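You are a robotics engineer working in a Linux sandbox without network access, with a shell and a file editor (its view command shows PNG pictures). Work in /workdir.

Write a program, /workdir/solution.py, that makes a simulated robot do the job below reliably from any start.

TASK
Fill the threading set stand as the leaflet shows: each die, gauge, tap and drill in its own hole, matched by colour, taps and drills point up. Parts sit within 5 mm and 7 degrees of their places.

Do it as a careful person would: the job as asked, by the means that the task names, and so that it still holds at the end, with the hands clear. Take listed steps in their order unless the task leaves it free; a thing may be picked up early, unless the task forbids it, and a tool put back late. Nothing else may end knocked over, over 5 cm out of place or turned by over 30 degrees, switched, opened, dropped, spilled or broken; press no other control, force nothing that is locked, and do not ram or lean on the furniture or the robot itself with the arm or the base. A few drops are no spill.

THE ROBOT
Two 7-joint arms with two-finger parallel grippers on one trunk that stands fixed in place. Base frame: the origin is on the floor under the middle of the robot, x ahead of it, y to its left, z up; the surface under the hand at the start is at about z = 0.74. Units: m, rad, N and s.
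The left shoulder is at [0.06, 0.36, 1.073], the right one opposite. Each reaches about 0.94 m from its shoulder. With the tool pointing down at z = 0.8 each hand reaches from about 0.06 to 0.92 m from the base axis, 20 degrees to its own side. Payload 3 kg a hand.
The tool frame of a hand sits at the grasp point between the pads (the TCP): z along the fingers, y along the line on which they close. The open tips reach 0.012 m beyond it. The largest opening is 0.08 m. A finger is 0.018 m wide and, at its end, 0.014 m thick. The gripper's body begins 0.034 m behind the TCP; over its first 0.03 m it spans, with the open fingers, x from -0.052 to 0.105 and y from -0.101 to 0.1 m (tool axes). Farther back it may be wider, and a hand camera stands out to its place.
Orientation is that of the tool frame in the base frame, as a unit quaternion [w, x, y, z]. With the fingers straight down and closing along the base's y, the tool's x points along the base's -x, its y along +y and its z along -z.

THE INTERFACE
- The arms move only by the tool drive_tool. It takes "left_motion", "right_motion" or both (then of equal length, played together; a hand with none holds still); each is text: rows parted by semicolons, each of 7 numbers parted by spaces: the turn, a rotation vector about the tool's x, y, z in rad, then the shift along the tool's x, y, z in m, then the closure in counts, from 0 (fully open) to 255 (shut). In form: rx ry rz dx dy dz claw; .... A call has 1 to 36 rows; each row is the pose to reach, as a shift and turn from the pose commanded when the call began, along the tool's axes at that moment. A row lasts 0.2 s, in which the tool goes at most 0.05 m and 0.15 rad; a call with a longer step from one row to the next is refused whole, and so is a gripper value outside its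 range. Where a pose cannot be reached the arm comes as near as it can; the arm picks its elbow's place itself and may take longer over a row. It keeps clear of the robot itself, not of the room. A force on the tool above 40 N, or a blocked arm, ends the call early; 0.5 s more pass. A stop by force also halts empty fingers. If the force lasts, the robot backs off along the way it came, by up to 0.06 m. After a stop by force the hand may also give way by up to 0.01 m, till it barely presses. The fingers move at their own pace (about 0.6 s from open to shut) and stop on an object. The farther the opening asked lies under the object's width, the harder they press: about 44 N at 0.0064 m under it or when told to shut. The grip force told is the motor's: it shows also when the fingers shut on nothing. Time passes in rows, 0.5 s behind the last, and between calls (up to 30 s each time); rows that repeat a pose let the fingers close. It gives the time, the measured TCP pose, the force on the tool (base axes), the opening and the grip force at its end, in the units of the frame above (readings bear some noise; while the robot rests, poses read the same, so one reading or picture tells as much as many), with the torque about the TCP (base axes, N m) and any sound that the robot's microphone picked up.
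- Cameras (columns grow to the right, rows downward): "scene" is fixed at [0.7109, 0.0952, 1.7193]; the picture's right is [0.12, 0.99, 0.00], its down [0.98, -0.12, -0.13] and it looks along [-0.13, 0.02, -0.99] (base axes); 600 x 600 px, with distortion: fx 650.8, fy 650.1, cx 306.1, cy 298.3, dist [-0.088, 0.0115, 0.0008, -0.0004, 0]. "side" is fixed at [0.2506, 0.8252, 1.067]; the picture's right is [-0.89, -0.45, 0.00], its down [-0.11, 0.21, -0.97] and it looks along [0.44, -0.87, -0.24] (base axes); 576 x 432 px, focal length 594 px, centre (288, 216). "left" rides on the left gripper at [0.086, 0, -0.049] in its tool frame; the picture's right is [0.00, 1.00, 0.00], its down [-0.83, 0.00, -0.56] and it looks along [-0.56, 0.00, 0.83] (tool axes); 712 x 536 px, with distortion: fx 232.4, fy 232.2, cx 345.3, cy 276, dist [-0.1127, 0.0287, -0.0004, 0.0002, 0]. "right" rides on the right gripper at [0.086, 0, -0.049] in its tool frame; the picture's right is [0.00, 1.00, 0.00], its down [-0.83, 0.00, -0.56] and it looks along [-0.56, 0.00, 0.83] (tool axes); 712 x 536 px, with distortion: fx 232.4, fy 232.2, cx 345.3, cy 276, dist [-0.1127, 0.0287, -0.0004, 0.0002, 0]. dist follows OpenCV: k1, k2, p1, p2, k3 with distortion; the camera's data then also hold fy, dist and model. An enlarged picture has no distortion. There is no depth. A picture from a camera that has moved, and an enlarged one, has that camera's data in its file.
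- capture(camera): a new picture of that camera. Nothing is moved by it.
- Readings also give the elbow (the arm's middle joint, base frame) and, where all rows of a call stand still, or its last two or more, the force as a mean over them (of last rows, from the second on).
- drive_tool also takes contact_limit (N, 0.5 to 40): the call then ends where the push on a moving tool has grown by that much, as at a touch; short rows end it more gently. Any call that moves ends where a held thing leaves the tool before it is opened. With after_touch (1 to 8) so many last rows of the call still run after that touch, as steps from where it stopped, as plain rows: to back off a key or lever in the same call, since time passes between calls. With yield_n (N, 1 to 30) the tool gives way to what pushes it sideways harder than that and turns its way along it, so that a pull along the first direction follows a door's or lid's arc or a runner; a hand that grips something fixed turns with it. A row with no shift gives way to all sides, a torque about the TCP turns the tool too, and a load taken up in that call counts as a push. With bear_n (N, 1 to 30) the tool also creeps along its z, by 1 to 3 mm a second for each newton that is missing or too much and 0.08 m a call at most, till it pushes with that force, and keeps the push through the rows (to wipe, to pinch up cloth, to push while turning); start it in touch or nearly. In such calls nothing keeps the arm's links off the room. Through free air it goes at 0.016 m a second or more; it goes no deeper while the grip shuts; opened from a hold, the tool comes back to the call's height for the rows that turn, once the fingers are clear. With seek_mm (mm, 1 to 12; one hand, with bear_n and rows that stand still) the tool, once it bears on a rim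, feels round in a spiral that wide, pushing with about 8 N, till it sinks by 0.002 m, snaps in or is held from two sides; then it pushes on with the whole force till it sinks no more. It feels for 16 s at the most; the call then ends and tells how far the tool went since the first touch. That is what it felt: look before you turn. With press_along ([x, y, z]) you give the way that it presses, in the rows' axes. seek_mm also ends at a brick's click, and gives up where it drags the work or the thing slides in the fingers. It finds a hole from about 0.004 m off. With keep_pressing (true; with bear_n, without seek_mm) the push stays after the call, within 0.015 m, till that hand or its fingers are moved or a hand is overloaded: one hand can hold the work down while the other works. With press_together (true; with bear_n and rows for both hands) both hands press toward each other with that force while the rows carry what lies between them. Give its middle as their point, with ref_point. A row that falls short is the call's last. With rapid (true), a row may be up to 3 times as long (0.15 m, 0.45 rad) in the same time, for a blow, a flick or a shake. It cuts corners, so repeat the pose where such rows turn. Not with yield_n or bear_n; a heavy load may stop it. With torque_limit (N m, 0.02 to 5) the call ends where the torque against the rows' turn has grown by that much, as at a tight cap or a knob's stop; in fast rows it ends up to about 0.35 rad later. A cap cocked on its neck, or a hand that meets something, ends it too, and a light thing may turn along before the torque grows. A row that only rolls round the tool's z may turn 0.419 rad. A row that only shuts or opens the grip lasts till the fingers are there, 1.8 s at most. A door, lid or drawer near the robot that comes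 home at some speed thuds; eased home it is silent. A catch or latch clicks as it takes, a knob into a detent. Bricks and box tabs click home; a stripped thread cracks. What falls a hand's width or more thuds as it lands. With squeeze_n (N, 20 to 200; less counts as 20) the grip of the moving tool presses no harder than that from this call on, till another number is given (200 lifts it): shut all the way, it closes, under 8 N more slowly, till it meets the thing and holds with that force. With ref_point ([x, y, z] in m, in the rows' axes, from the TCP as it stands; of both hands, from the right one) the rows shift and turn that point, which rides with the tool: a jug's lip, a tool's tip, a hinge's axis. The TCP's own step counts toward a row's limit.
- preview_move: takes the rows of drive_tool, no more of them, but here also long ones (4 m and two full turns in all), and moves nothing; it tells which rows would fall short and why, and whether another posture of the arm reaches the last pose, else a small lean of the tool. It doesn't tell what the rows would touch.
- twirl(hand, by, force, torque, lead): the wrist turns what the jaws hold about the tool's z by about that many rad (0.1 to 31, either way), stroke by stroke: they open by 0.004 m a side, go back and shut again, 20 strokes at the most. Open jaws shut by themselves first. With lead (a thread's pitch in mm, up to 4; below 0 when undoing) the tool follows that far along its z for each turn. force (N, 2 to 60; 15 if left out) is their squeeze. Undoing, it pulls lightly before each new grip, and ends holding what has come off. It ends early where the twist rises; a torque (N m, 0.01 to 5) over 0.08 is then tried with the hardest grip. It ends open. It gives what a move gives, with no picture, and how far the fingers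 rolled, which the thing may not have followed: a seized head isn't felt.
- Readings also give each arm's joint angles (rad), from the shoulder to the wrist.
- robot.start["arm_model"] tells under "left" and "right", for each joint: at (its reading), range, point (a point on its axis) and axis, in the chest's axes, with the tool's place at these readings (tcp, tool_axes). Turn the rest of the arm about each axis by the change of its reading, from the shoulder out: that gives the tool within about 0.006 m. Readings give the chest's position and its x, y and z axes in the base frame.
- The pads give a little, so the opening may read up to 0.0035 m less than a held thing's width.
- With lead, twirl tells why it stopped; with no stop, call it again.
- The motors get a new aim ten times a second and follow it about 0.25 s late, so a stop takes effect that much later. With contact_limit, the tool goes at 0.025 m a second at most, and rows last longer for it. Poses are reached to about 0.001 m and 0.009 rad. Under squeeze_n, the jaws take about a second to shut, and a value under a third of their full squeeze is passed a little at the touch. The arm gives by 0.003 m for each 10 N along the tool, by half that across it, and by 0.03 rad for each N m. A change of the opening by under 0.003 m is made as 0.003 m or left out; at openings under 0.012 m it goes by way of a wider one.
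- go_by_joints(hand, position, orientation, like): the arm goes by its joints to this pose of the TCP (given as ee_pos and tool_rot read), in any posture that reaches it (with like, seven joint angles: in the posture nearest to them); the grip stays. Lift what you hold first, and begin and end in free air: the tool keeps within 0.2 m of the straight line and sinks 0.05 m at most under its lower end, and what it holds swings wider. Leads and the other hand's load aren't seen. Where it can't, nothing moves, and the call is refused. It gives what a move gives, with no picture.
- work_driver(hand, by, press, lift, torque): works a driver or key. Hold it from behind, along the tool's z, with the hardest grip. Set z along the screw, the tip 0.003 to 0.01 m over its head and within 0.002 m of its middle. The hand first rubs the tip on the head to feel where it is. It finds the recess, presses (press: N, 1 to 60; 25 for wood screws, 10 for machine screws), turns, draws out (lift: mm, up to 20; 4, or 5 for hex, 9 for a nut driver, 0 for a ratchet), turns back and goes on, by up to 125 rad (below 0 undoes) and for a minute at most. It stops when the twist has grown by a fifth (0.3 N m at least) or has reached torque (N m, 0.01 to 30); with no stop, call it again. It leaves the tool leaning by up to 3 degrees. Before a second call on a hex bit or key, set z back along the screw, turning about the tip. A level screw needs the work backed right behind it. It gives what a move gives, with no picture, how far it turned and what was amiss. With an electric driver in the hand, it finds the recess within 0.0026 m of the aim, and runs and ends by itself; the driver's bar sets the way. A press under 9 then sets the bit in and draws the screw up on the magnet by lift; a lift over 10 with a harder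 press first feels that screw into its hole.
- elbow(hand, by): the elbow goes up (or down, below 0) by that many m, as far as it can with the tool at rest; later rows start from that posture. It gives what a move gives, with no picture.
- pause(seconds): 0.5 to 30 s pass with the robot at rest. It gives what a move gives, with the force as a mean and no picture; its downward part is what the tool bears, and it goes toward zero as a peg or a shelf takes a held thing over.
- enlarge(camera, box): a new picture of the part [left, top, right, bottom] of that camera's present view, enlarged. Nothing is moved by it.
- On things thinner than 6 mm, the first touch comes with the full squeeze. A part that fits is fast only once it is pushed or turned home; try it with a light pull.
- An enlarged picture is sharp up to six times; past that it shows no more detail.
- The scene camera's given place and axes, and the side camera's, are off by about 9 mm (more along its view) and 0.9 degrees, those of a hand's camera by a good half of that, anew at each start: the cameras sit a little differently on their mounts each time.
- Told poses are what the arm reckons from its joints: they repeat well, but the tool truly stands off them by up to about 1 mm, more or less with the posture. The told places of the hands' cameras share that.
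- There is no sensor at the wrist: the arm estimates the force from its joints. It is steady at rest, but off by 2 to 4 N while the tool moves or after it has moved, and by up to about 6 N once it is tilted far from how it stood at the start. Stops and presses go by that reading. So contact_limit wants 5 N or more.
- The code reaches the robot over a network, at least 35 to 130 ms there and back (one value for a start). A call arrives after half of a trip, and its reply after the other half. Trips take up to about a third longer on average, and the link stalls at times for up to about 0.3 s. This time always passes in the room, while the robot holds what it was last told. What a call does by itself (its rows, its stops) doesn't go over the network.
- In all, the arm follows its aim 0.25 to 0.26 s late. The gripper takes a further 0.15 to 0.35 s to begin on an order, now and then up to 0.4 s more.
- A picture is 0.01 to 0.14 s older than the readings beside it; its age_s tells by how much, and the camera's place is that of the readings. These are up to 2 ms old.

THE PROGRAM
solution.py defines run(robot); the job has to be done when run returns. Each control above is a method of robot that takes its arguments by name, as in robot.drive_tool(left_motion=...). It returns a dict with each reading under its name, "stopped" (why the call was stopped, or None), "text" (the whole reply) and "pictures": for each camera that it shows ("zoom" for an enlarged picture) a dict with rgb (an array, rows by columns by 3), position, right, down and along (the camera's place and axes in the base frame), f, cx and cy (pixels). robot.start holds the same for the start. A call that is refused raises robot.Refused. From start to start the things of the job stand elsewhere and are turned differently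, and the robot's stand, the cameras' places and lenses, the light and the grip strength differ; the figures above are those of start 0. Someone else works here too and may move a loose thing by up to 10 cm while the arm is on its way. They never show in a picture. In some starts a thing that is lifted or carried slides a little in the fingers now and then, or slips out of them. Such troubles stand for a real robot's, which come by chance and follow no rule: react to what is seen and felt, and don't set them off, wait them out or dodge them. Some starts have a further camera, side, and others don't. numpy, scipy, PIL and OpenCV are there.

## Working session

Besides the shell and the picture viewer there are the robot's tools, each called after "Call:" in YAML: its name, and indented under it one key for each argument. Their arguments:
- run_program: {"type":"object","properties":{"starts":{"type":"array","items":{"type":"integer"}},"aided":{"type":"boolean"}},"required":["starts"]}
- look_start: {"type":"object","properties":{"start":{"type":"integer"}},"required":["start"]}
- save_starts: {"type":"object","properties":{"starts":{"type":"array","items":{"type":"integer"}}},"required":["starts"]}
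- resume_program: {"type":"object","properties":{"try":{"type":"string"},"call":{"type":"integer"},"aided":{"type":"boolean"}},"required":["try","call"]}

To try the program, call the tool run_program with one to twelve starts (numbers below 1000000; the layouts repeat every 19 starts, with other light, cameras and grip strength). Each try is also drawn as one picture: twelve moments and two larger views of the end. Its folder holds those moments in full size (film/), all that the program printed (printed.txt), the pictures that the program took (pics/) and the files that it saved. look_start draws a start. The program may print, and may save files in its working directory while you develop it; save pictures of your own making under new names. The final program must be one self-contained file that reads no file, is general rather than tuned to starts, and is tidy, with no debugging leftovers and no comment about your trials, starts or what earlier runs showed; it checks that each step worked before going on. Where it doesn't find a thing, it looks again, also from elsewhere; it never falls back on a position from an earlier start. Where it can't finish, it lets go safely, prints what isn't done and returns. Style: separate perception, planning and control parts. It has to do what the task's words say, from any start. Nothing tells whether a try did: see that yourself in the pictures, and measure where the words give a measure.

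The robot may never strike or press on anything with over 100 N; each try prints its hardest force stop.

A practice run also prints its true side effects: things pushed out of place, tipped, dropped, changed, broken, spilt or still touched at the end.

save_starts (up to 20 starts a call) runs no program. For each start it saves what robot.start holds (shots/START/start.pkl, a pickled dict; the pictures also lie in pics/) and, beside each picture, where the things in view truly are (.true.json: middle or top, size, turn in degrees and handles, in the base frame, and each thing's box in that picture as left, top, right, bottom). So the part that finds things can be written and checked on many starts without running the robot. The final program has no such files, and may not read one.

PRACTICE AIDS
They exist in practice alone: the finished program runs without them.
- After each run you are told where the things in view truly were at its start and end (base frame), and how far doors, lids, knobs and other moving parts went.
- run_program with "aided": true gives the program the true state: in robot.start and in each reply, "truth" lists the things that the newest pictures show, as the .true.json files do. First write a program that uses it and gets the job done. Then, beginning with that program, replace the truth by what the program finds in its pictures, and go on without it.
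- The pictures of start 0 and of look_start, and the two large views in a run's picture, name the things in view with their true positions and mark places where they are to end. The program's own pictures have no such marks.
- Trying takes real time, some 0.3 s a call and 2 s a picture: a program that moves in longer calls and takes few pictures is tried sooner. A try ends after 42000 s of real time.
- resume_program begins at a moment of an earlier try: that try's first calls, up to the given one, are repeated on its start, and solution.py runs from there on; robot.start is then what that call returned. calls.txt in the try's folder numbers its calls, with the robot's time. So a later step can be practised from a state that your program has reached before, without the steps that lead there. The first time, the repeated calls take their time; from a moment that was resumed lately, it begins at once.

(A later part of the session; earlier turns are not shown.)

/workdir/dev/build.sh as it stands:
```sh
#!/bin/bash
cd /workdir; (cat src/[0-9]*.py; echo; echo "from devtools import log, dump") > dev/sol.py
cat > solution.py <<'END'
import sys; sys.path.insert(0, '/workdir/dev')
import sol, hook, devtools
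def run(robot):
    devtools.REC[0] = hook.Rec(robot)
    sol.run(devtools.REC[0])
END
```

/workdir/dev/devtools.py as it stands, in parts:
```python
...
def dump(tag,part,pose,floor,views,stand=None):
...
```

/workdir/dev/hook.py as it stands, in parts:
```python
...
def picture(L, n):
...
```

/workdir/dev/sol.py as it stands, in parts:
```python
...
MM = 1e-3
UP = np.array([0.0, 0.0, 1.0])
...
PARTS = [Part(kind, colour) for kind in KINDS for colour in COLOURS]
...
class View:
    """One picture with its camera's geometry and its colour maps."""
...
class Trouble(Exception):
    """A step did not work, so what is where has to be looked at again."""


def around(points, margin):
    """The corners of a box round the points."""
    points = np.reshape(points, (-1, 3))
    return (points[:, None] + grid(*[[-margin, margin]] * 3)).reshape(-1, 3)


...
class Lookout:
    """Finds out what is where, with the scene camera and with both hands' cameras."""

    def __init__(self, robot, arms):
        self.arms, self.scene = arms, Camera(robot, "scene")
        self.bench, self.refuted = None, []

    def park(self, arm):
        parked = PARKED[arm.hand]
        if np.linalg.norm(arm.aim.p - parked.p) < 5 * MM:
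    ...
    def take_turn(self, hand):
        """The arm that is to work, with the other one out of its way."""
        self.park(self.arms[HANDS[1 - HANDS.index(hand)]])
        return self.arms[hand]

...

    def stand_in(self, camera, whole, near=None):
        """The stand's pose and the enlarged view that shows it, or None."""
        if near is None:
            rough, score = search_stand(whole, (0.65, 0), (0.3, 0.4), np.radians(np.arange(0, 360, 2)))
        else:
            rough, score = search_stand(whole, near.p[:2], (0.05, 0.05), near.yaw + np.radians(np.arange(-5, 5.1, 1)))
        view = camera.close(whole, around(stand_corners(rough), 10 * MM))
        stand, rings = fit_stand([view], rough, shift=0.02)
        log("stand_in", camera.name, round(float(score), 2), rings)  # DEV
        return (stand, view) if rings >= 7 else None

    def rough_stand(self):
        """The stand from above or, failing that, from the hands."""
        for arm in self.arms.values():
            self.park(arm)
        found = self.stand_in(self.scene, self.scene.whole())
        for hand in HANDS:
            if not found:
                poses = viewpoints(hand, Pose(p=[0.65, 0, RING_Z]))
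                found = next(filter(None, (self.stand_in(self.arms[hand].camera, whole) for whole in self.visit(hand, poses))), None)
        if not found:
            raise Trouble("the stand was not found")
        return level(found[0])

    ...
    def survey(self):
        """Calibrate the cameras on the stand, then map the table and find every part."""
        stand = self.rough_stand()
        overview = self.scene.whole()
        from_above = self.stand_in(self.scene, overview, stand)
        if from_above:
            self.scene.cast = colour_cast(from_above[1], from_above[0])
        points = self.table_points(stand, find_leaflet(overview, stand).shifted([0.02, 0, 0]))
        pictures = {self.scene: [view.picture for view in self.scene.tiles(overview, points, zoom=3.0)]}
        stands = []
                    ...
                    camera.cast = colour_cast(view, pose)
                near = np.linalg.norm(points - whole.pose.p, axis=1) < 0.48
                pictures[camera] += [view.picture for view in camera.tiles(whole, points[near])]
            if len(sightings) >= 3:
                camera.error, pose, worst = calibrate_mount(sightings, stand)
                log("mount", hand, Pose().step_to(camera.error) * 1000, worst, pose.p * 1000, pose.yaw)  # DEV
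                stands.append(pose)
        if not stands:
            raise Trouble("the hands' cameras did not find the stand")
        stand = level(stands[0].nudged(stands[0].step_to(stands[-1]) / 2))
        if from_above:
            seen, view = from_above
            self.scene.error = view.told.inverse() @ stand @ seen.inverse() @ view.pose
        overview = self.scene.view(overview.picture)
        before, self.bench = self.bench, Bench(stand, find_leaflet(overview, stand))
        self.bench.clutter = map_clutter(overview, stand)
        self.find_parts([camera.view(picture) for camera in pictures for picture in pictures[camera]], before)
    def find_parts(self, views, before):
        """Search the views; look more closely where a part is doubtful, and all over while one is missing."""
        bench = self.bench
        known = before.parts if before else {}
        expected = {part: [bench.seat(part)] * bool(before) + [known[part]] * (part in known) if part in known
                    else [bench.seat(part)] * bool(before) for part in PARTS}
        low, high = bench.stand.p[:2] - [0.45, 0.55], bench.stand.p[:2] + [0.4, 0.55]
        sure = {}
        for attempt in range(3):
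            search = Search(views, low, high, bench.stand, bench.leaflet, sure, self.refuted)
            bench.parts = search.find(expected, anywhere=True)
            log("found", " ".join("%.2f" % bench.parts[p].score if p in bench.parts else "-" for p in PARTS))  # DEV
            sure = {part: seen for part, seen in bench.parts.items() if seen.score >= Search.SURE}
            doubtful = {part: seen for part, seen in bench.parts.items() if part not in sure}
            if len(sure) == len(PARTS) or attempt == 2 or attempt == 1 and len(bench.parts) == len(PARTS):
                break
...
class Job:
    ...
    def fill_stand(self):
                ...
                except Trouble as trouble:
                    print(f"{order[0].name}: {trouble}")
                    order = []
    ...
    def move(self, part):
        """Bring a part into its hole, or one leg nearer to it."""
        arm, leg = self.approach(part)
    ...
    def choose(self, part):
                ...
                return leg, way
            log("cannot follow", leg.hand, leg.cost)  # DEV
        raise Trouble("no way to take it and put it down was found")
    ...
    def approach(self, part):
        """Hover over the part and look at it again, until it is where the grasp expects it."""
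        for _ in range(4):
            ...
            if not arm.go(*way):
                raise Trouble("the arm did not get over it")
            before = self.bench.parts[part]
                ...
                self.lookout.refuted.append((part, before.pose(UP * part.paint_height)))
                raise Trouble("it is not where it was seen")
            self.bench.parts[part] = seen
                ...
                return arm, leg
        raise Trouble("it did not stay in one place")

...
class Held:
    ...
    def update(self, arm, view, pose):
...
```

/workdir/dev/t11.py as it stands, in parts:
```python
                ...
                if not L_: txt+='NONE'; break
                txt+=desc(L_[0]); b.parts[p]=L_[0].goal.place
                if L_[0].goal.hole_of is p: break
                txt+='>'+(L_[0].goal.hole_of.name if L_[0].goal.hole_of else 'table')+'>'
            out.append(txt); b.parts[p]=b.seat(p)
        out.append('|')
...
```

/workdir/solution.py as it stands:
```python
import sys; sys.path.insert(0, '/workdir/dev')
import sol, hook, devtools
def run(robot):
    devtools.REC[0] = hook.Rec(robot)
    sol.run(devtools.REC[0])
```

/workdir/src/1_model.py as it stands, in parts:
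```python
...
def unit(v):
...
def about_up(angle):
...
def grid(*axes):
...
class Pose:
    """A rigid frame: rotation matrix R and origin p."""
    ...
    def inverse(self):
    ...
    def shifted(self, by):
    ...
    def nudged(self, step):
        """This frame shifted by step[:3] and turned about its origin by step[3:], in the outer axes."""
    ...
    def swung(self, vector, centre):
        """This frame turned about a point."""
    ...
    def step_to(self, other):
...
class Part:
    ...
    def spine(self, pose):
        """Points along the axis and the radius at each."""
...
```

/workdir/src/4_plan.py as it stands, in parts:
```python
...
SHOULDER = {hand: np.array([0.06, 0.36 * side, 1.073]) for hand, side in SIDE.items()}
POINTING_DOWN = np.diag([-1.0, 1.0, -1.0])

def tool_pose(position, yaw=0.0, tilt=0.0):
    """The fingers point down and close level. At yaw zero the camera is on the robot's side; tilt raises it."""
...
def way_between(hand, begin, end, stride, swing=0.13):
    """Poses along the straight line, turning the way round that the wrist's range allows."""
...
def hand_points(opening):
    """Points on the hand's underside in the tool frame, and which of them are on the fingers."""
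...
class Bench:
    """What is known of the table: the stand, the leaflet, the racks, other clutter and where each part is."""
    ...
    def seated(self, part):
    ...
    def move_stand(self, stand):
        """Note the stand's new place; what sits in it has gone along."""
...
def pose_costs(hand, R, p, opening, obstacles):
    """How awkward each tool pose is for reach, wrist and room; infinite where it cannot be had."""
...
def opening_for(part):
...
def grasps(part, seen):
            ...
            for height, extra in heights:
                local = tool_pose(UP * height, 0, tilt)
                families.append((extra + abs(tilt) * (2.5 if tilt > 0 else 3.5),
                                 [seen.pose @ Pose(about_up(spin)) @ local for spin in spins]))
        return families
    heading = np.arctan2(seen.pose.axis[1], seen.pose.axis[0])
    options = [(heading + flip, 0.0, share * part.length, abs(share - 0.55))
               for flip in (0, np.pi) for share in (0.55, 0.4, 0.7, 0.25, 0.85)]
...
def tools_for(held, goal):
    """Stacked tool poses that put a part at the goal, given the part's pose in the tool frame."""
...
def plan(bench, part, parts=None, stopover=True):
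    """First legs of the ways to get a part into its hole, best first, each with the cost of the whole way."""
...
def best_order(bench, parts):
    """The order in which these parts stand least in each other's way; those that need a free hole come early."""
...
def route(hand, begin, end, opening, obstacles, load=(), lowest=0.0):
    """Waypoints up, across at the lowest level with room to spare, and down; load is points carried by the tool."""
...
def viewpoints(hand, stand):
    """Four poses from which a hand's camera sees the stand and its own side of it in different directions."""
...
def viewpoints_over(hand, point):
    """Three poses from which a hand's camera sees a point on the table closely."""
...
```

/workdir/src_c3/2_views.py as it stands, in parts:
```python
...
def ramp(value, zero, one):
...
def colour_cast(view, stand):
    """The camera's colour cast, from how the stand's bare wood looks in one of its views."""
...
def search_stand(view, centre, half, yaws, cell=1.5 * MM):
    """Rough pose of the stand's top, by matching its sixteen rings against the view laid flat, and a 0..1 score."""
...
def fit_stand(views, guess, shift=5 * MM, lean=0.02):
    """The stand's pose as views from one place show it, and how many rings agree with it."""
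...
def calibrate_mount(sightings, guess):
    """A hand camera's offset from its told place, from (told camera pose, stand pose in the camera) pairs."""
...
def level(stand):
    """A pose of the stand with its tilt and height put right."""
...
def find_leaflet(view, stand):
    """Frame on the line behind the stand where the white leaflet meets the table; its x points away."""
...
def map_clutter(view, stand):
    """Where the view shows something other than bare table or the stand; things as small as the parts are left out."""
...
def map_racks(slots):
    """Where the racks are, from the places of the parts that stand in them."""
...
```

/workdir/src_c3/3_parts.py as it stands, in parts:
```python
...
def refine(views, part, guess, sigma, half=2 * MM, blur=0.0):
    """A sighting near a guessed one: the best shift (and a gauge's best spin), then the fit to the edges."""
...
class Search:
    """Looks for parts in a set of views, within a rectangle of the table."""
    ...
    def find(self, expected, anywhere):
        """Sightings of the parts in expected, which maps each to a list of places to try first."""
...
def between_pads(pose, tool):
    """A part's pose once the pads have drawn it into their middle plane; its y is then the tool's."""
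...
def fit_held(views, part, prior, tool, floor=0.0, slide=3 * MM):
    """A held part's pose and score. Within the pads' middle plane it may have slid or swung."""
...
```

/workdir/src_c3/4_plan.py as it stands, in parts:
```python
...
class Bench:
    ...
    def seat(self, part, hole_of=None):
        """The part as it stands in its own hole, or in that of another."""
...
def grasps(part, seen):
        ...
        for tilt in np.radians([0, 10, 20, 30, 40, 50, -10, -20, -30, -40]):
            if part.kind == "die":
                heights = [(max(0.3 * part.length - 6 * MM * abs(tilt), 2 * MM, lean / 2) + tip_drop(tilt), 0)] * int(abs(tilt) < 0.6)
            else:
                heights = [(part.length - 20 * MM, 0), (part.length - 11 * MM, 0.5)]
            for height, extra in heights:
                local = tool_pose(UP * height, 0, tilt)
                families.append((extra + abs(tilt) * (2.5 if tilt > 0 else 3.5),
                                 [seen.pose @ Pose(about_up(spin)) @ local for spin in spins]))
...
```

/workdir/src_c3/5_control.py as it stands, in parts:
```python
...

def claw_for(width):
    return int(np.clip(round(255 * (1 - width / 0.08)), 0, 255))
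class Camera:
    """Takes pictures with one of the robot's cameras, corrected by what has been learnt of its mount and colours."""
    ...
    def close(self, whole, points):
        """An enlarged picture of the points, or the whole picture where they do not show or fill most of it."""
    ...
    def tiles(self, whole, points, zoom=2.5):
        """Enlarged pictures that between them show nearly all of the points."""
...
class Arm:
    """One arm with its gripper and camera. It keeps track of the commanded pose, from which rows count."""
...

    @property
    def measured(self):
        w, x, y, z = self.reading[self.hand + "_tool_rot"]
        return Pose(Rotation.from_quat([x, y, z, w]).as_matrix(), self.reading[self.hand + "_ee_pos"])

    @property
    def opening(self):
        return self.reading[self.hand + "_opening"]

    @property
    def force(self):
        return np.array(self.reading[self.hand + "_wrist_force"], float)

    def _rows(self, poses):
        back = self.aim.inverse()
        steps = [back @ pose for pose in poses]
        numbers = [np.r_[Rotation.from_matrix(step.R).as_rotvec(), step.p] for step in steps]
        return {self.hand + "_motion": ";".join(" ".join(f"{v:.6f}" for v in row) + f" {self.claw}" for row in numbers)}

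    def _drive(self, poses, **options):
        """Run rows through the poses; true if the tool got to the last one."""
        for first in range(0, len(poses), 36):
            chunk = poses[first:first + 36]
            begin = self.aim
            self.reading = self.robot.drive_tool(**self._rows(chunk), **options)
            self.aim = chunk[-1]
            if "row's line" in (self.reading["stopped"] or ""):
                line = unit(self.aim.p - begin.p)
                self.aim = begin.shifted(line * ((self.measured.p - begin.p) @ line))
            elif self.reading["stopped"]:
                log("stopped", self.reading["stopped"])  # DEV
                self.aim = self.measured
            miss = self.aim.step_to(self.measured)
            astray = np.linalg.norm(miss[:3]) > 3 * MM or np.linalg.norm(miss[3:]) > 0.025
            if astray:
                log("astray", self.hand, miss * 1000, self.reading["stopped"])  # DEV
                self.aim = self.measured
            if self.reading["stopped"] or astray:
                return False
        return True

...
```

```bash
cd /workdir; python3 - <<'E'
f='src/5_control.py'
s=open(f).read()
a=s.index('    @property\n    def force(self):')
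s=s[:a]+'''    @property
    def force(self):  # DEV
        return np.array(self.reading[self.hand + "_wrist_force"], float)  # DEV

    def _rows(self, poses):
        """The poses as rows; their turns run on past half a turn without a jump."""
        back, rows, before = self.aim.inverse(), [], np.zeros(3)
        for step in (back @ pose for pose in poses):
            vector = Rotation.from_matrix(step.R).as_rotvec()
            before = min((vector, vector - 2 * np.pi * unit(vector)), key=lambda other: np.linalg.norm(other - before))
            rows.append(" ".join(f"{value:.6f}" for value in np.r_[before, step.p]) + f" {self.claw}")
        return {self.hand + "_motion": ";".join(rows)}

    def _drive(self, poses, **options):
        """Run rows through the poses; true if the tool got to the last one."""
        for first in range(0, len(poses), 22):
            chunk = poses[first:first + 22]
            begin = self.aim
            try:
                self.reading = self.robot.drive_tool(**self._rows(chunk), **options)
            except self.robot.Refused:
                return False
            stopped = self.reading["stopped"]
            miss = chunk[-1].step_to(self.measured)
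            if not stopped and np.linalg.norm(miss[:3]) < 8 * MM and np.linalg.norm(miss[3:]) < 0.06:
                self.aim = chunk[-1]
                continue
            if "row's line" in (stopped or ""):
                line = unit(chunk[-1].p - begin.p)
                self.aim = begin.shifted(line * ((self.measured.p - begin.p) @ line))
            else:
                log("STOPPED", self.hand, miss * 1000, stopped)  # DEV
                self.aim = self.measured
            return False
        return True

    def go(self, *waypoints, stride=40 * MM):
        """Move through the waypoints, slowing at each so that it is met closely; true if the tool got there."""
        poses, begin = [], self.aim
        for end in waypoints:
            way = [begin] + way_between(self.hand, begin, end, stride)
            last = way[-2].step_to(end)
            size = max(np.linalg.norm(last[:3]) / (4 * MM), np.linalg.norm(last[3:]) / 0.025)
            if size > 0.01:
                poses += way[1:-1] + [end.nudged(-last / max(size, 1))] * int(size > 1.5) + [end]
                begin = end
        return not poses or self._drive(poses + [begin])

    def rise_clear(self):
        """Go straight up until the whole hand is over the tallest part."""
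        lowest = self.aim(hand_points(0.08)[0])[:, 2].min()
        return self.go(self.aim.shifted(UP * max(FREE_Z - lowest, 0)))

    def swing_to(self, pose, like):
        """Go by the joints, through free air, into the posture nearest to these joint angles."""
        x, y, z, w = Rotation.from_matrix(pose.R).as_quat()
        try:
            self.reading = self.robot.go_by_joints(hand=self.hand, position=pose.p.tolist(),
                                                   orientation=[w, x, y, z], like=like)
        except self.robot.Refused:
            return False
        self.aim = self.measured
        return not self.reading["stopped"]

    def feel(self, by, limit=7.0):
        """Shift gently until something is touched; gives how far the tool went."""
        begin = self.aim
        self._drive(way_between(self.hand, begin, begin.shifted(by), 4 * MM), contact_limit=limit)
        return (self.aim.p - begin.p) @ unit(by)

    def set_opening(self, width):
        self.claw = claw_for(width)
        self._drive([self.aim])

    def can_follow(self, *waypoints):
        poses, begin = [], self.aim
        for end in waypoints:
            poses += way_between(self.hand, begin, end, 0.3, 0.9)
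            begin = end
        try:
            return "fall short" not in self.robot.preview_move(**self._rows(poses))["text"]
        except self.robot.Refused:
            return False
'''
s=s.replace('''def claw_for(width):''','''FREE_Z = TABLE_Z + 0.2  # over the tallest part


def claw_for(width):''')
open(f,'w').write(s)
E
cat > src/6_task.py <<'E'


# ======================================================================================================
# Task: looking round
# ======================================================================================================

PARKED = {hand: tool_pose([0.35, 0.55 * side, 1.08]) for hand, side in SIDE.items()}
PARKED_JOINTS = [-0.2, -0.69, -0.34, 2.65, -0.23, 1.16, -0.37]


class Trouble(Exception):
    """A step did not work, so what is where has to be looked at again."""


class NoWay(Trouble):
    """No grasp was found for a part as things stand."""


def around(points, margin):
    """The corners of a box round the points."""
    points = np.reshape(points, (-1, 3))
    return (points[:, None] + grid(*[[-margin, margin]] * 3)).reshape(-1, 3)


def stand_corners(stand):
    return stand(grid([-1, 1], [-1, 1], [0]) * np.r_[STAND_HALF, 0])


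class Lookout:
    """Finds out what is where, with the scene camera and with both hands' cameras."""

    def __init__(self, robot, arms):
        self.arms, self.scene = arms, Camera(robot, "scene")
        self.bench, self.refuted = None, []

    def park(self, arm):
        parked = PARKED[arm.hand]
        if np.linalg.norm(arm.aim.p - parked.p) > 5 * MM:
            arm.rise_clear()
            if not arm.go(parked):
                arm.swing_to(parked, PARKED_JOINTS)

    def take_turn(self, hand):
        """The arm that is to work, with the other one out of its way."""
        self.park(self.arms[HANDS[1 - HANDS.index(hand)]])
        return self.arms[hand]

    def visit(self, hand, poses):
        """Bring an empty hand to each of the poses, high over the table, and yield its whole view there."""
        arm = self.take_turn(hand)
        arm.rise_clear()
        arm.claw = claw_for(0.08)
        for pose in poses:
            arm.go(pose)
            yield arm.camera.whole()

    def stand_in(self, camera, whole, near=None):
        """The stand's pose and the enlarged view that shows it, or None."""
        if near is None:
            rough, _ = search_stand(whole, (0.65, 0), (0.3, 0.4), np.radians(np.arange(0, 360, 2)))
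        else:
            rough, _ = search_stand(whole, near.p[:2], (0.05, 0.05), near.yaw + np.radians(np.arange(-5, 5.1, 1)))
        view = camera.close(whole, around(stand_corners(rough), 10 * MM))
        stand, rings = fit_stand([view], rough, shift=0.02)
        if rings < 9: log("stand_in", camera.name, rings)  # DEV
        return (stand, view) if rings >= 7 else None

    def rough_stand(self):
        """The stand from above or, failing that, from the hands."""
        for arm in self.arms.values():
            self.park(arm)
        found = self.stand_in(self.scene, self.scene.whole())
        if found:
            return level(found[0])
        for hand in HANDS:
            for whole in self.visit(hand, viewpoints(hand, Pose(p=[0.65, 0, RING_Z]))):
                found = self.stand_in(self.arms[hand].camera, whole)
                if found:
                    self.park(self.arms[hand])
                    return level(found[0])
        raise Trouble("the stand was not found")

    def follow_stand(self, arm):
        """Find the stand again with the camera of a hand that holds a part."""
        for height in (0.0, 0.06, 0.06):
            arm.go(arm.aim.shifted(UP * height))
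            found = self.stand_in(arm.camera, arm.camera.whole()) or self.stand_in(self.scene, self.scene.whole())
            if found:
                log("STAND MOVED", self.bench.stand.step_to(level(found[0])) * 1000)  # DEV
                self.bench.move_stand(level(found[0]))
                return
        raise Trouble("the stand is not where it was")

    def survey(self):
        """Calibrate the cameras on the stand, then map the table and find every part."""
        stand = self.rough_stand()
        overview = self.scene.whole()
        from_above = self.stand_in(self.scene, overview, stand)
        points = grid(np.arange(-0.28, 0.4, 0.02), np.arange(-0.38, 0.39, 0.02), [0]) + stand.p
        points = points[find_leaflet(overview, stand).inverse()(points)[:, 0] < 20 * MM]
        shots = [(self.scene, view) for view in self.scene.tiles(overview, points, zoom=3.0)]
        stands = []
        for hand in HANDS:
            found, views = self.tour(hand, stand, points)
            stands += [found] if found else []
            shots += [(self.arms[hand].camera, view) for view in views]
        if not stands:
            raise Trouble("the hands' cameras did not find the stand")
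        stand = level(stands[0].nudged(stands[0].step_to(stands[-1]) / 2))
        if from_above:
            seen, view = from_above
            self.scene.cast = colour_cast(view, seen)
            self.scene.error = view.told.inverse() @ stand @ seen.inverse() @ view.pose
        overview = self.scene.view(overview.picture)
        bench = Bench(stand, find_leaflet(overview, stand))
        bench.clutter = map_clutter(overview, stand)
        self.find_parts(bench, [camera.view(view.picture) for camera, view in shots])
        self.bench = bench

    def tour(self, hand, stand, points):
        """Look at the stand and the points from several sides; gives the stand's pose, or None, and the views."""
        camera, sightings, views = self.arms[hand].camera, [], []
        for whole in self.visit(hand, viewpoints(hand, stand)):
            found = self.stand_in(camera, whole, stand)
            if found:
                pose, view = found
                sightings.append((view.told, view.pose.inverse() @ pose))
                camera.cast = colour_cast(view, pose)
            views += camera.tiles(whole, points[np.linalg.norm(points - whole.pose.p, axis=1) < 0.48])
        if len(sightings) < 3:
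            return None, views
        error, pose, worst = calibrate_mount(sightings, stand)
        log("mount", hand, Pose().step_to(error) * 1000, round(worst, 1), pose.p * 1000, round(pose.yaw, 4))  # DEV
        if worst > 8:
            return None, views
        camera.error = error
        return pose, views

    def find_parts(self, bench, views):
        """Search the views; look more closely where a part is doubtful, and all over while one is missing."""
        known = self.bench.parts if self.bench else {}
        expected = {part: [known[part]] if part in known else [] for part in PARTS}
        low, high = bench.stand.p[:2] - [0.45, 0.55], bench.stand.p[:2] + [0.4, 0.55]
        sure = {}
        for rows in ([-0.2, 0.12], [-0.33, -0.05, 0.2], []):
            bench.parts = Search(views, low, high, bench.stand, bench.leaflet, sure, self.refuted).find(expected)
            log("found", " ".join("%.2f%s" % (bench.parts[p].score, "*" * bench.seated(p)) if p in bench.parts else "-" for p in PARTS))  # DEV
            sure = {part: seen for part, seen in bench.parts.items() if seen.score >= SURE or seen.hole_of}
            doubtful = {part: seen for part, seen in bench.parts.items() if part not in sure}
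            if len(sure) == len(PARTS) or not rows or len(rows) > 2 and len(bench.parts) == len(PARTS):
                break
            places = [seen.pose.p for seen in doubtful.values()]
            if len(bench.parts) < len(PARTS):
                places += list(bench.stand.p + grid(rows, [-0.28, 0, 0.28], [0]))
            expected.update({part: expected[part] + [seen] for part, seen in doubtful.items()})
            views = views + self.close_views(places)
        for p, seen in bench.parts.items():  # DEV
            if p not in known or np.linalg.norm(known[p].pose.p - seen.pose.p) > 5 * MM:  # DEV
                if known or not seen.upright: log("  at", p.name, seen.pose.p * 1000, seen.pose.axis, seen.floor)  # DEV
        bench.slots = [seen.pose.p for seen in bench.parts.values() if seen.floor == RACK_Z]
        bench.slots += self.bench.slots if self.bench else []
        bench.racks = map_racks(bench.slots)

    def close_views(self, places):
        views = []
        for hand in HANDS:
            camera, done = self.arms[hand].camera, []
            for place in places:
                if (place[1] > 0) == (hand == "left") and all(np.hypot(*(place - other)[:2]) > 0.06 for other in done):
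                    done.append(place)
                    box = grid([-0.09, 0.09], [-0.09, 0.09], [0]) + [place[0], place[1], RACK_Z]
                    views += [camera.close(whole, box) for whole in self.visit(hand, viewpoints_over(hand, place))]
        return views


# ======================================================================================================
# Task: moving the parts
# ======================================================================================================

TRIES_PER_PART = 8
TRIES_PER_HOLE = 9
SURVEYS_AT_THE_END = 3


def close_up(arm, whole, part, pose, margin):
    return arm.camera.close(whole, around(part.spine(pose)[0][[0, -1]], part.head_radius + margin))


def hover_over(part, seen, tool):
    """The tool pose raised until the fingers are well over the part."""
    points, radii = part.spine(seen.pose)
    top = points[:, 2].max() + (0 if seen.upright else radii.max())
    return tool.shifted(UP * (max(top - tool.p[2], 0) + 40 * MM))


class Load:
    """A part in a hand. How it sits there is kept up to date from the hand's camera."""

    def __init__(self, arm, part, seen):
        self.arm, self.part, self.score = arm, part, ENOUGH
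        whole = arm.camera.whole()
        self.in_camera = whole.pose.inverse() @ between_pads(seen.pose, arm.measured)
        self.look(0.3 * MM, whole, seen.floor)

    @property
    def held(self):
        widths = 2 * np.array([self.part.foot_radius, self.part.head_radius])
        return max(0.6 * widths.min() - 2 * MM, 2 * MM) < self.arm.opening < 1.16 * widths.max() + MM

    def check(self, arrived=True):
        if not self.held:
            raise Trouble("it is no longer in the fingers")
        if not arrived:
            raise Trouble("the arm was stopped on its way")

    def look(self, slide, whole=None, floor=0.0):
        """Find the part in new pictures, having slid by about so much; gives its pose and the views."""
        arm, part = self.arm, self.part
        whole = whole or arm.camera.whole()
        prior = whole.pose @ self.in_camera
        views = [close_up(arm, whole, part, prior, 8 * MM)]
        if part.kind != "die" and not floor:
            views.append(arm.camera.close(whole, around([prior.p - UP * 6 * MM, prior(UP * 12 * MM)], part.ring_radius + 2 * MM)))
        pose, score = fit_held(views, part, prior, arm.measured, floor, slide)
        if score < self.score - 0.07:
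            other, better = search_held(views, part, prior, arm.measured, floor)
            log("WIDE", round(self.score, 2), round(score, 2), round(better, 2), Pose().step_to(prior.inverse() @ other) * 1000)  # DEV
            pose, score = (other, better) if better > score + 0.03 else (pose, score)
        dump("work", part, pose, floor, [whole] + views)  # DEV
        self.change = Pose().step_to(prior.inverse() @ pose) * 1000  # DEV
        if score < 0.3:
            pose = prior
        self.in_camera, self.in_tool, self.score = whole.pose.inverse() @ pose, arm.measured.inverse() @ pose, score
        return pose, [whole] + views

    def outline(self):
        """Points on the part in the tool frame."""
        points, radii = self.part.spine(self.in_tool)
        sideways = np.r_[self.in_tool.R.T[:2], -self.in_tool.R.T[:2]]
        return (points[:, None] + radii[:, None, None] * sideways).reshape(-1, 3)


class Job:
    """Moves the parts one by one in the leaflet's order, checking each step."""

    def __init__(self, robot):
        self.arms = {hand: Arm(robot, hand) for hand in HANDS}
        self.lookout = Lookout(robot, self.arms)
        self.tries = dict.fromkeys(PARTS, 0)
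        self.failed_grasps = {part: [] for part in PARTS}

    @property
    def bench(self):
        return self.lookout.bench

    def survey(self):
        for attempts_left in (2, 1, 0):
            try:
                return self.lookout.survey()
            except Trouble:
                if not attempts_left:
                    raise

    def fill_stand(self):
        self.survey()
        for _ in range(SURVEYS_AT_THE_END):
            self.move_all()
            self.survey()
            if all(self.bench.seated(part) for part in PARTS):
                return

    def move_all(self):
        order, stuck = [], set()
        while waiting := [part for part in PARTS if part in self.bench.parts and not self.bench.seated(part)
                          and part not in stuck and self.tries[part] < TRIES_PER_PART]:
            waiting = [part for part in waiting if part.kind == waiting[0].kind]
            order = [part for part in order if part in waiting]
            order = order if len(order) == len(waiting) else best_order(self.bench, waiting)
            try:
                self.move(order[0])
                stuck.clear()
            except NoWay:
                log("NO WAY", order[0].name)  # DEV
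                stuck.add(order[0])
            except Trouble as trouble:
                print(f"{order[0].name}: {trouble}")
                log("TROUBLE", order[0].name, trouble)  # DEV
                self.survey()

    def move(self, part):
        """Bring a part into its hole, or one leg nearer to it."""
        arm, leg = self.approach(part)
        origin = self.bench.parts[part]
        load = self.pick(arm, part, leg)
        del self.bench.parts[part]
        try:
            goal = self.bring(load, leg.goal, leg.put)
        except Trouble:
            if load.held:
                self.failed_grasps[part].append(leg)
                self.set_back(load, origin, leg.pick)
            raise
        self.let_go(load, goal)

    def choose(self, part):
        """The best leg that an arm can follow from where it is, and the way to hover over its grasp."""
        def cost(leg):
            return leg.cost + sum(3 for old in self.failed_grasps[part]
                                  if old.hand == leg.hand and np.linalg.norm(old.pick.R - leg.pick.R) < 0.4)

        obstacles, seen = self.bench.obstacles(), self.bench.parts[part]
        for leg in sorted(plan(self.bench, part), key=cost)[:20]:
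            arm = self.lookout.take_turn(leg.hand)
            way = route(leg.hand, arm.aim, hover_over(part, seen, leg.pick), 0.08, obstacles, lowest=TABLE_Z + 0.16)
            if arm.can_follow(*way, leg.pick, leg.pick.shifted(UP * 0.05), leg.put.shifted(UP * 0.05), leg.put):
                log("leg", part.name, leg.hand, round(leg.cost, 1), "tilt", round(np.degrees(np.arcsin(leg.pick.R[2, 0]))), "" if leg.goal.hole_of is part else "VIA %s" % (leg.goal.hole_of.name if leg.goal.hole_of else leg.goal.pose.axis))  # DEV
                return arm, leg, way
            log("cannot follow", leg.hand, round(leg.cost, 1))  # DEV
        raise NoWay

    def approach(self, part):
        """Hover over the part and look at it again, until it is where the grasp expects it."""
        for attempt in range(4):
            arm, leg, way = self.choose(part)
            self.tries[part] += attempt == 0
            arm.claw = claw_for(opening_for(part))
            if not arm.go(*way):
                self.failed_grasps[part].append(leg)
                raise Trouble("the arm did not get over it")
            before = self.bench.parts[part]
            tilt = 0.001 if before.upright else 0.02
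            view = close_up(arm, arm.camera.whole(), part, before.pose, 8 * MM)
            seen = refine([view], part, before, [2 * MM, 2 * MM, 0.1 * MM if before.upright else 2 * MM, tilt, tilt],
                          8 * MM, 0.2 * MM)
            change = before.pose.step_to(seen.pose)
            dump("look", part, seen.pose, seen.floor, [view])  # DEV
            log("hover", round(seen.score, 2), change * 1000)  # DEV
            if seen.score < ENOUGH:
                self.lookout.refuted.append((part, before.pose(UP * part.paint_height)))
                self.failed_grasps[part].append(leg)
                raise Trouble("it is not where it was seen")
            self.bench.parts[part] = seen
            if np.linalg.norm(change[:3]) < 3 * MM and np.linalg.norm(change[3:]) < 0.08:
                leg.pick = seen.pose @ before.pose.inverse() @ leg.pick
                return arm, leg
        raise Trouble("it did not stay in one place")

    def pick(self, arm, part, leg):
        seen = self.bench.parts[part]
        hover = hover_over(part, seen, leg.pick).shifted(-UP * 5 * MM)
        arm.go(hover)
        depth = hover.p[2] - leg.pick.p[2]
        went = arm.feel(-UP * depth, limit=9)
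        log("down", round((went - depth) * 1000, 1), arm.force) if went < depth - 0.1 * MM else None  # DEV
        if went > depth - 2.5 * MM:
            arm.set_opening(0)
            load = Load(arm, part, seen)
            log("grasp", arm.opening, round(load.score, 2), load.change)  # DEV
            if load.held and load.score > 0.2:
                return load
            arm.set_opening(opening_for(part))
        arm.go(hover, stride=20 * MM)
        self.failed_grasps[part].append(leg)
        raise Trouble("the fingers did not get hold of it")

    def bring(self, load, goal, like):
        """Lift the part, carry it to the goal with the tool turned about like this, and lower it there."""
        arm = load.arm
        pose = arm.measured @ load.in_tool
        out = pose.axis if pose.lean < 0.15 else UP
        load.check(arm.go(arm.aim.shifted(out * (load.part.hole_depth + 8 * MM)), stride=12 * MM))
        for _ in range(4):
            goal = seat_in(self.bench.stand, goal.hole_of) if goal.hole_of else goal
            if self.carry(load, goal, like) and self.lower(load, goal):
                return goal
        raise Trouble("it could not be brought to its place")

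    def carry(self, load, goal, like):
        """Bring the part to just over the goal; false if a look from high up shows that the way has to change."""
        arm, obstacles = load.arm, self.bench.obstacles()
        R, p = tools_for(load.in_tool, goal)
        costs = np.minimum(pose_costs(arm.hand, R, p, opening_for(load.part) - 3 * MM, obstacles), 50)
        best = np.argmin(costs + 2 * np.linalg.norm(R - like.R, axis=(1, 2)))
        tool, foot = Pose(R[best], p[best]), load.in_tool.p
        above = tool.shifted(UP * max(goal.pose.p[2] + goal.depth + 12 * MM - tool(foot)[2], 8 * MM))
        way = route(arm.hand, arm.aim, above, arm.opening, obstacles, load.outline(), above.p[2] + 12 * MM)
        load.check(arm.go(*way[:-1]))
        _, views = load.look(3 * MM)
        log("high", round(load.score, 2), load.change)  # DEV
        if goal.hole_of and not self.stand_in(load, views):
            return False
        if np.linalg.norm(load.in_tool.p - foot) > 4 * MM:
            return False
        load.check(arm.go(above, stride=25 * MM))
        return True

    def stand_in(self, load, views):
        """The stand's pose as these views show it. If it has been moved, it is found again and None is given."""
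        stand, rings = fit_stand(views, self.bench.stand, shift=1 * MM, lean=0.004)
        self.rings = rings  # DEV
        if rings >= 4 and np.linalg.norm(stand.p - self.bench.stand.p) < 5 * MM:
            return stand
        log("RINGS", rings, self.bench.stand.step_to(stand) * 1000)  # DEV
        load.arm.go(load.arm.aim.shifted(UP * 20 * MM))
        self.lookout.follow_stand(load.arm)
        return None

    def lower(self, load, goal):
        """Steer the foot down to the goal by sight and feel it home; false if the stand has been moved."""
        arm, part = load.arm, load.part
        for attempt in range(TRIES_PER_HOLE):
            aside = about_up(2.4 * attempt)[:, 0] * 0.25 * MM * np.sqrt(max(attempt - 1, 0))
            for gap in (7 * MM, 3.5 * MM, 1.2 * MM):
                pose, views = load.look(1.5 * MM)
                mouth = goal.pose.p + UP * goal.depth
                if goal.hole_of:
                    stand = self.stand_in(load, views)
                    if not stand:
                        return False
                    mouth = stand(goal.hole_of.hole) + UP * (STAND_Z - RING_Z)
                lean = np.cross(pose.axis, goal.pose.axis)
                log("  off", (mouth - pose.p) * 1000, "lean", lean[:2] * 1000, round(load.score, 2), self.rings, load.change[[0, 2, 4]])  # DEV
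                lean *= np.linalg.norm(lean) > (0.012 if gap > 2 * MM else 0.025)
                load.check(arm.go(arm.aim.swung(lean, pose.p).shifted(mouth + aside + UP * (gap + clear) - pose.p)))
            sunk = arm.feel(-UP * (gap + goal.depth + 8 * MM)) - gap
            log("sunk", part.name, round(sunk * 1000, 1), arm.force)  # DEV
            load.check()
            if part.kind == "die" or not goal.depth:
                if sunk > 1 * MM or attempt > 0 or not goal.depth:
                    return True
            elif sunk > (goal.depth - 4 * MM if attempt < 3 else 8 * MM):
                return True
            load.check(arm.go(arm.aim.shifted(UP * (max(sunk, 0) + 11 * MM)), stride=12 * MM))
        raise Trouble("it did not go into the hole")

    def set_back(self, load, origin, like):
        """Return a part to where it was taken or, failing that, let it down onto what is under it."""
        try:
            self.bring(load, origin, like)
        except Trouble:
            if load.held:
                load.arm.feel(-UP * 0.2)
        load.arm.set_opening(opening_for(load.part) - 3 * MM)
        self.bench.parts[load.part] = origin

    def let_go(self, load, goal):
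        """Open the fingers, rise, and see that the part has stayed where it was put."""
        arm, part = load.arm, load.part
        arm.set_opening(opening_for(part) - 3 * MM)
        arm.go(hover_over(part, goal, arm.aim), stride=20 * MM)
        view = close_up(arm, arm.camera.whole(), part, goal.pose, 10 * MM)
        if goal.hole_of:
            seen = fit_in_hole([view], part, goal)
        else:
            seen = refine([view], part, goal, [2 * MM, 2 * MM, 0.1 * MM if goal.upright else 2 * MM, 0.02, 0.02], 8 * MM, 0.2 * MM)
        dump("placed", part, seen.pose, seen.floor, [view])  # DEV
        log("placed", round(seen.score, 2), goal.pose.step_to(seen.pose)[:5] * 1000)  # DEV
        self.bench.parts[part] = seen
        if seen.score < ENOUGH or seen.hole_of is not goal.hole_of:
            raise Trouble("it is not seen where it was put")


def run(robot):
    job = Job(robot)
    try:
        job.fill_stand()
    except Trouble as trouble:
        print(f"Given up: {trouble}")
    for arm in job.arms.values():
        job.lookout.park(arm)
    left = [part.name for part in PARTS if not (job.bench and job.bench.seated(part))]
    print("Not in their holes: " + ", ".join(left) if left else "All parts are in their holes.")
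E
```

```text
(no output)
```

```bash
cd /workdir; python3 - <<'E'
def sub(f,a,b):
    s=open(f).read(); assert s.count(a)==1,(f,a,s.count(a)); open(f,'w').write(s.replace(a,b))
f='src/6_task.py'
sub(f,'''        arm, part = load.arm, load.part
        for attempt in range(TRIES_PER_HOLE):''','''        arm, part = load.arm, load.part
        if not goal.depth:
            pose, _ = load.look(1.5 * MM)
            load.check(arm.go(arm.aim.swung(np.cross(pose.axis, goal.pose.axis), pose.p)))
            arm.feel(-UP * 35 * MM, limit=6)
            return True
        for attempt in range(TRIES_PER_HOLE):''')
sub(f,'UP * (gap + clear) - pose.p','UP * gap - pose.p')
sub(f,'''            if part.kind == "die" or not goal.depth:
                if sunk > 1 * MM or attempt > 0 or not goal.depth:
                    return True
            elif sunk > (goal.depth - 4 * MM if attempt < 3 else 8 * MM):
                return True
''','''            if part.kind == "die":
                enough = 1 * MM if attempt == 0 else -2 * MM  # the fingertips may meet the stand first
            else:
                enough = goal.depth - 4 * MM if attempt < 3 else 8 * MM
            if sunk > enough:
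                return True
''')
sub(f,'''        self.failed_grasps = {part: [] for part in PARTS}
''','''        self.failed_grasps = {part: [] for part in PARTS}
        self.rings = 0  # DEV
''')
f='src/4_plan.py'
sub(f,'''                local = tool_pose(UP * height, 0, tilt)
                families.append((extra + abs(tilt) * (2.5 if tilt > 0 else 3.5),
                                 [seen.pose @ Pose(about_up(spin)) @ local for spin in spins]))
''','''                local = tool_pose(UP * height, 0, tilt)
                eye = local(CAMERA_IN_TOOL) + UP * (60 * MM - part.paint_height)
                extra += 9 * ramp(-eye[0] / eye[2], 0.3, 0.15) * (part.kind in ("tap", "drill"))
                families.append((extra + 2.5 * abs(tilt) + max(-tilt, 0),
                                 [seen.pose @ Pose(about_up(spin)) @ local for spin in spins]))
''')
sub(f,'''POINTING_DOWN =''','''CAMERA_IN_TOOL = np.array([86, 0, -49]) * MM
POINTING_DOWN =''')
f='dev/t11.py'
s=open(f).read().replace('L_[0].goal.place','L_[0].goal').replace('b.seat(p)','seat_in(b.stand,p)').replace("else 'table')","else 'table' if L_[0].goal.upright else 'lying')")
open(f,'w').write(s)
E
bash dev/build.sh; cd dev; (python3 t11.py 0 1 2 3 4 5 6 7 8 9 > o1.txt 2>&1 &  python3 t11.py 10 11 12 13 14 15 16 17 18 > o2.txt 2>&1; wait); cat o1.txt o2.txt
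```

```text
0 21 g:l0/0.3 y:l0/0.2 b:l0/0.1 r:l0/0.0 | r:l0/1.3 g:l0/0.0 b:l10/0.9 y:l0/0.5 | y:r-10/1.9 b:l0/1.4 r:l0/0.9 g:l0/0.7 | b:r0/0.1 r:r0/0.1 g:l0/0.0 y:l0/0.0 |
1 22 g:r0/0.3 y:l0/0.5 b:l0/0.4 r:l0/0.1 | b:r0/0.8 g:l0/0.7 y:l0/0.5 r:r10/0.7 | b:l0/1.4 g:r0/0.6 y:r0/1.2 r:l0/1.0 | b:r0/0.0 r:r0/0.0 g:l0/0.1 y:l0/0.6 |
2 22 b:l0/0.4 g:r0/0.1 r:l0/0.1 y:r0/0.2 | r:r10/1.3 b:r-10/0.7 g:l-10/1.5 y:l0/0.5 | y:r-20/2.4 b:l-10/1.4 r:l0/1.1 g:r0/0.4 | b:r10/1.1 r:r10/0.6 g:l-20/1.6 y:l0/0.0 |
3 19 r:l10/0.9 g:l20/1.5 y:l20/1.7 b:l-20/1.4 | y:l10/0.7 b:l-10/1.7 g:l45/1.7 r:l0/0.7 | b:l-20/1.3 r:l0/0.6 g:l-10/1.2 y:r-10/1.3 | r:r-20/1.8 b:r-10/0.9 g:l-20/1.3 y:l20/1.1 |
4 25 g:r0/0.2 y:r0/0.1 b:l0/0.1 r:l0/0.1 | b:r0/0.7 y:l0/0.6 g:l0/1.0 r:r10/0.6 | b:l0/1.4 g:r0/0.9 y:r-10/1.2 r:l0/1.0 | b:r0/0.0 r:r0/0.0 g:l0/0.2 y:l0/0.2 |
5 25 g:r0/0.2 y:r0/0.0 b:l0/0.5 r:l0/0.2 | b:r0/0.8 g:l0/0.8 y:l0/0.6 r:l0/0.5 | b:l0/1.4 r:l0/0.9 g:r0/0.6 y:r0/1.5 | b:r0/0.2 r:r0/0.1 g:l0/0.0 y:l0/0.0 |
6 22 b:l0/0.5 g:l0/0.9 y:r0/0.0 r:l0/0.0 | r:r0/1.3 g:l0/0.7 y:l0/0.7 b:r-10/0.7 | y:r-10/1.4 b:l-10/1.4 r:l0/0.3 g:r0/0.5 | b:r0/0.0 r:r0/0.1 g:l0/0.0 y:l0/0.1 |
7 24 b:l0/0.2 g:r0/0.2 y:r0/0.2 r:l0/0.1 | b:r0/0.8 g:l0/0.8 y:l0/0.5 r:l0/0.5 | y:r-10/1.2 b:l0/1.4 r:l0/1.0 g:r10/0.6 | r:r0/0.0 g:l0/0.2 y:l0/0.2 b:r0/0.0 |
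8 23 g:l0/0.2 y:l0/0.1 b:l0/0.1 r:l0/0.1 | b:l0/0.8 r:l10/0.6 g:l0/0.1 y:l0/0.5 | b:l0/1.4 g:l0/0.8 y:r-10/1.6 r:l0/1.0 | r:r-10/1.1 g:l0/0.0 y:l0/0.0 b:l-10/1.1 |
9 23 b:l0/0.3 g:r0/0.2 y:r0/0.0 r:r0/0.3 | b:r0/0.8 r:r10/0.6 g:l-10/0.9 y:l0/0.7 | b:l0/1.4 r:l0/0.9 g:r-20/1.4 y:r0/1.4 | b:r0/0.1 r:r0/0.1 g:l0/0.4 y:l10/0.6 |
10 18 r:l0/0.4 g:l20/1.7 y:r0/0.1 b:l0/0.1 | b:r-10/1.6 y:l0/0.5 g:l20/1.2 r:l-10/1.6 | g:l-30/2.8 y:r0/1.6 b:l-20/1.9 r:l-10/1.4 | r:r-40/3.4 g:l-20/1.3 y:l20/1.7 b:r20/2.1 |
11 17 r:l10/0.8 b:l0/0.0 g:r0/0.1 y:r0/0.1 | y:l0/0.5 g:l30/2.5 r:r0/1.3 b:r-10/0.8 | y:r-20/2.4 b:l-20/1.9 r:l-30/2.8 g:r-10/0.8 | b:r-30/2.6 r:r-20/1.5 g:l-50/5.3 y:l-30/1.9 |
12 21 g:r0/0.2 y:l0/0.4 b:l0/0.1 r:l0/0.1 | b:r0/0.7 y:l10/0.7 g:l0/0.2 r:r10/0.6 | b:l0/1.5 g:r0/0.9 y:r0/1.2 r:l0/1.0 | b:r0/0.4 r:r0/0.0 g:l10/0.8 y:l-10/1.2 |
13 23 g:l0/0.2 y:l0/0.1 b:l0/0.1 r:l0/0.1 | b:l0/0.9 y:l0/0.5 r:l10/0.6 g:l10/2.0 | b:l0/1.4 g:l0/0.8 y:r0/1.6 r:l0/0.9 | b:r0/0.6 r:r10/1.0 g:l0/0.0 y:l0/0.0 |
14 21 g:r0/0.2 y:l0/0.2 r:l0/0.1 b:l0/0.0 | y:l0/0.5 r:r10/1.5 b:l10/0.9 g:l0/0.0 | y:l-20/2.8 b:l-10/1.4 r:l0/0.3 g:r0/0.5 | r:r-20/1.6 b:l20/1.6 g:l-10/0.6 y:l0/0.5 |
15 23 b:l0/0.0 g:l0/0.4 y:r0/0.1 r:l0/0.1 | y:l0/0.5 b:r10/1.3 g:l0/0.0 r:r10/0.8 | b:l0/1.3 r:l0/0.9 g:l0/0.9 y:r0/1.6 | g:l0/0.0 y:l0/0.0 b:r0/0.3 r:r10/0.9 |
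16 24 g:r0/0.3 y:r0/0.1 b:l0/0.1 r:l0/0.1 | g:l0/1.2 r:r10/1.4 b:r-10/0.9 y:l0/0.5 | b:l0/1.4 g:l0/1.0 y:r0/1.5 r:l0/1.0 | g:l0/0.0 y:l0/0.0 b:r10/0.8 r:r10/1.5 |
17 21 g:r0/0.5 y:l0/0.3 b:l0/0.4 r:l0/0.1 | b:r10/1.5 r:r10/0.8 g:l0/0.8 y:l0/0.5 | y:r-10/1.6 b:l0/1.4 r:l0/0.9 g:r0/1.0 | r:r10/0.7 g:l0/0.0 y:l0/0.0 b:r10/0.9 |
18 22 b:l0/0.1 r:l0/0.0 g:r0/0.1 y:l0/0.4 | y:l10/0.7 b:r-30/3.6 r:r-20/1.5 g:l-20/1.3 | y:r-20/11.4>red tap>l20/2.8 b:l-20/1.9 r:l20/1.9 g:r20/1.1 | b:r-30/11.1>red drill>l-30/2.7 r:r-40/3.0 g:l-40/2.8 y:l-30/2.0 |
```

```bash
cd /workdir/dev; cat t12.py; python3 -m pyflakes sol.py 2>&1 | head
```

```text
from t5 import *
for s in map(int,sys.argv[1:]):
    V=views(s,[k for k in range(28) if k not in (0,4,7,10,13,16,19,22,25)]); St=Pose(*calib(s)['stand']); t=time.time()
    v=views(s,[0])[0]; F=find_leaflet(v,St)
    S=Search(V,St.p[:2]-[0.35,0.45],St.p[:2]+[0.3,0.45],St,F); out=[]
    found=S.find({p:[] for p in PARTS})
    for p in PARTS:
        P,fl=tpose(s,p); f=found.get(p)
        if f is None: out.append(p.name+' none'); continue
        e=P.step_to(f.pose)
        out.append('%.2f'%f.score+(' %s %s %s'%(p.name,e[:3]*1000,f.pose.axis) if np.linalg.norm(e[:3])>0.002 else '')+('(%d)'%np.degrees(wrap(e[5],np.pi/3)) if p.kind=='gauge' else ''))
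    print(s,round(time.time()-t,1),' '.join(out),F.p[0].round(3),flush=True)
python3.13: No module named pyflakes
```

```bash
cd /workdir/dev; grep -n "mount\|found" ../runs/010_start5/dev.txt | tail -5; cat > t16.py <<'E'
import hook,sys,time,re
from sol import *
np.set_printoptions(precision=2, suppress=True, linewidth=200)
run,end=sys.argv[1],int(sys.argv[2]); L=hook.load('/workdir/runs/'+run)
err={}
for line in open(f'/workdir/runs/{run}/dev.txt'):
    m=re.match(r'\[(\d+) .*mount (\w+) \[(.*?)\] \S+ \[(.*?)\] (\S+)',line)
    if m and int(m[1])<=end: err[m[2]]=Pose().nudged(np.array(m[3].split(),float)/1000); St=Pose(about_up(float(m[5])),np.array(m[4].split(),float)/1000)
V=[]
for n in range(end-70,end+1):
    if L[n][0]=='enlarge' and L[n][1]['camera'] in err:
        V.append(View(hook.picture(L,n),err[L[n][1]['camera']]))
del L
t=time.time(); S=Search(V,St.p[:2]-[.45,.55],St.p[:2]+[.4,.55],St,Pose(p=[.85,0,.74]))
for p in PARTS:
    s=S.at_its_hole(p); print(p.name,round(s.score,2),s.hole_of is p,seat_in(St,p).pose.step_to(s.pose)[:5]*1000)
print(len(V),time.time()-t)
E
python3 t16.py 010_start5 $(grep "mount right" ../runs/010_start5/dev.txt | tail -1 | cut -d' ' -f1 | tr -d '['); python3 t16.py 010_start5 80; python3 t12.py 3 29
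```

```text
957:[3372 3023s] found 0.70 0.73 0.68 0.73 0.95 0.72 0.85 0.94 0.63 0.67 0.72 0.64 0.84 0.76 0.63 0.86
987:[3464 3101s] mount left [-0.14 -4.78 -5.73 -1.55  2.21  0.69] 1.4844840895897515 [617.01   8.78 776.6 ] -0.3006739131413448
992:[3497 3122s] mount right [ -2.61  -3.52  13.51  -9.26   0.99 -11.93] 1.0627163454530741 [617.08   8.11 776.6 ] -0.29589676517061936
993:[3497 3135s] found 0.66 0.55 0.58 0.75 0.94 0.72 0.84 0.93 0.66 0.67 0.69 0.75 0.85 - 0.66 0.84
995:[3582 3214s] found 0.66 0.72 0.77 0.75 0.94 0.72 0.84 0.93 0.66 0.67 0.69 0.75 0.85 0.70 0.66 0.84
yellow die 0.79 True [ -0.27   0.28   0.09  14.78 -11.43]
blue die 0.78 True [  0.2    0.42  -0.3    4.97 -12.75]
red die 0.79 True [ -0.08   0.65  -0.22  -3.87 -19.25]
green die 0.8 True [ -0.02  -0.2   -0.02  -1.9  -12.07]
yellow gauge 0.93 True [-0.76  0.98 -0.21  2.84  8.02]
blue gauge 0.69 True [ 0.07  0.94 -0.29  7.77 -3.58]
red gauge 0.92 True [ -1.18  -1.34  -0.49 -26.07  20.56]
green gauge 0.17 False [ -0.6   -1.     0.01  -0.   -40.  ]
yellow tap 0.76 True [ 0.07  0.91 -0.53  6.29  0.61]
blue tap 0.7 True [ 0.27  1.09 -0.26  2.72 -6.59]
red tap 0.75 True [  0.31  -0.19  -0.16 -15.23 -13.22]
green tap 0.78 True [ -0.19  -1.02  -0.13 -14.55   2.45]
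yellow drill 0.31 False [-1.71 -0.09  0.05 -5.58 40.19]
blue drill 0.7 True [-0.3   0.3  -0.25  4.33  0.32]
red drill 0.66 True [-0.22 -0.   -0.11  0.53 -3.58]
green drill 0.18 False [ -1.     0.6    0.01 -36.36   0.  ]
46 6.576452016830444
yellow die 0.34 False [ -2.96  -2.22   2.48 -97.01 103.5 ]
blue die 0.3 False [  -1.     -2.5     2.5  -166.67    0.  ]
red die 0.22 False [  -1.     -2.5     2.5  -131.58    0.  ]
green die 0.18 False [-1. -1.  0.  0.  0.]
yellow gauge 0.29 False [ -0.72   0.72   0.01 -28.28 -28.28]
blue gauge 0.14 False [ -0.6    1.     0.01  -0.   -40.  ]
red gauge 0.17 False [ -0.6   -1.     0.01  -0.   -40.  ]
green gauge 0.16 False [ -0.6   -1.     0.01  -0.   -40.  ]
yellow tap 0.55 True [ -2.21   1.9   -0.16  11.08 -45.19]
blue tap 0.21 False [ -0.72  -0.72   0.01  25.71 -25.71]
red tap 0.21 False [ 0.6   1.    0.01  0.   36.36]
green tap 0.15 False [ -0.72   0.72   0.01 -25.71 -25.71]
yellow drill 0.28 False [-2.2   0.61  0.06 14.96 31.08]
blue drill 0.15 False [ -0.72  -0.72   0.01  25.71 -25.71]
red drill 0.16 False [ -0.72  -0.72   0.01  25.71 -25.71]
green drill 0.19 False [ 0.   -0.6   0.01 36.36  0.  ]
45 2.734001636505127
3 18.6 yellow die none 0.73 0.74 0.82 0.98(11) 0.82(2) 0.94 red gauge [-1.42  1.45 -0.15] [0. 0. 1.](1) 0.89 green gauge [  6.08 -39.02  10.3 ] [-0.15  0.99  0.03](-26) 0.77 0.75 0.80 0.80 0.84 0.74 0.77 red drill [-1.04  1.93 -0.47] [ 0. -0.  1.] 0.84 0.937
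29 15.3 0.55 0.65 0.76 0.69 0.99(-3) 0.82(10) 0.94(0) 0.85(2) 0.72 0.69 0.75 0.70 0.81 0.75 0.62 red drill [  73.2  -143.48   13.9 ] [-0.99 -0.11  0.08] 0.76 0.943
```

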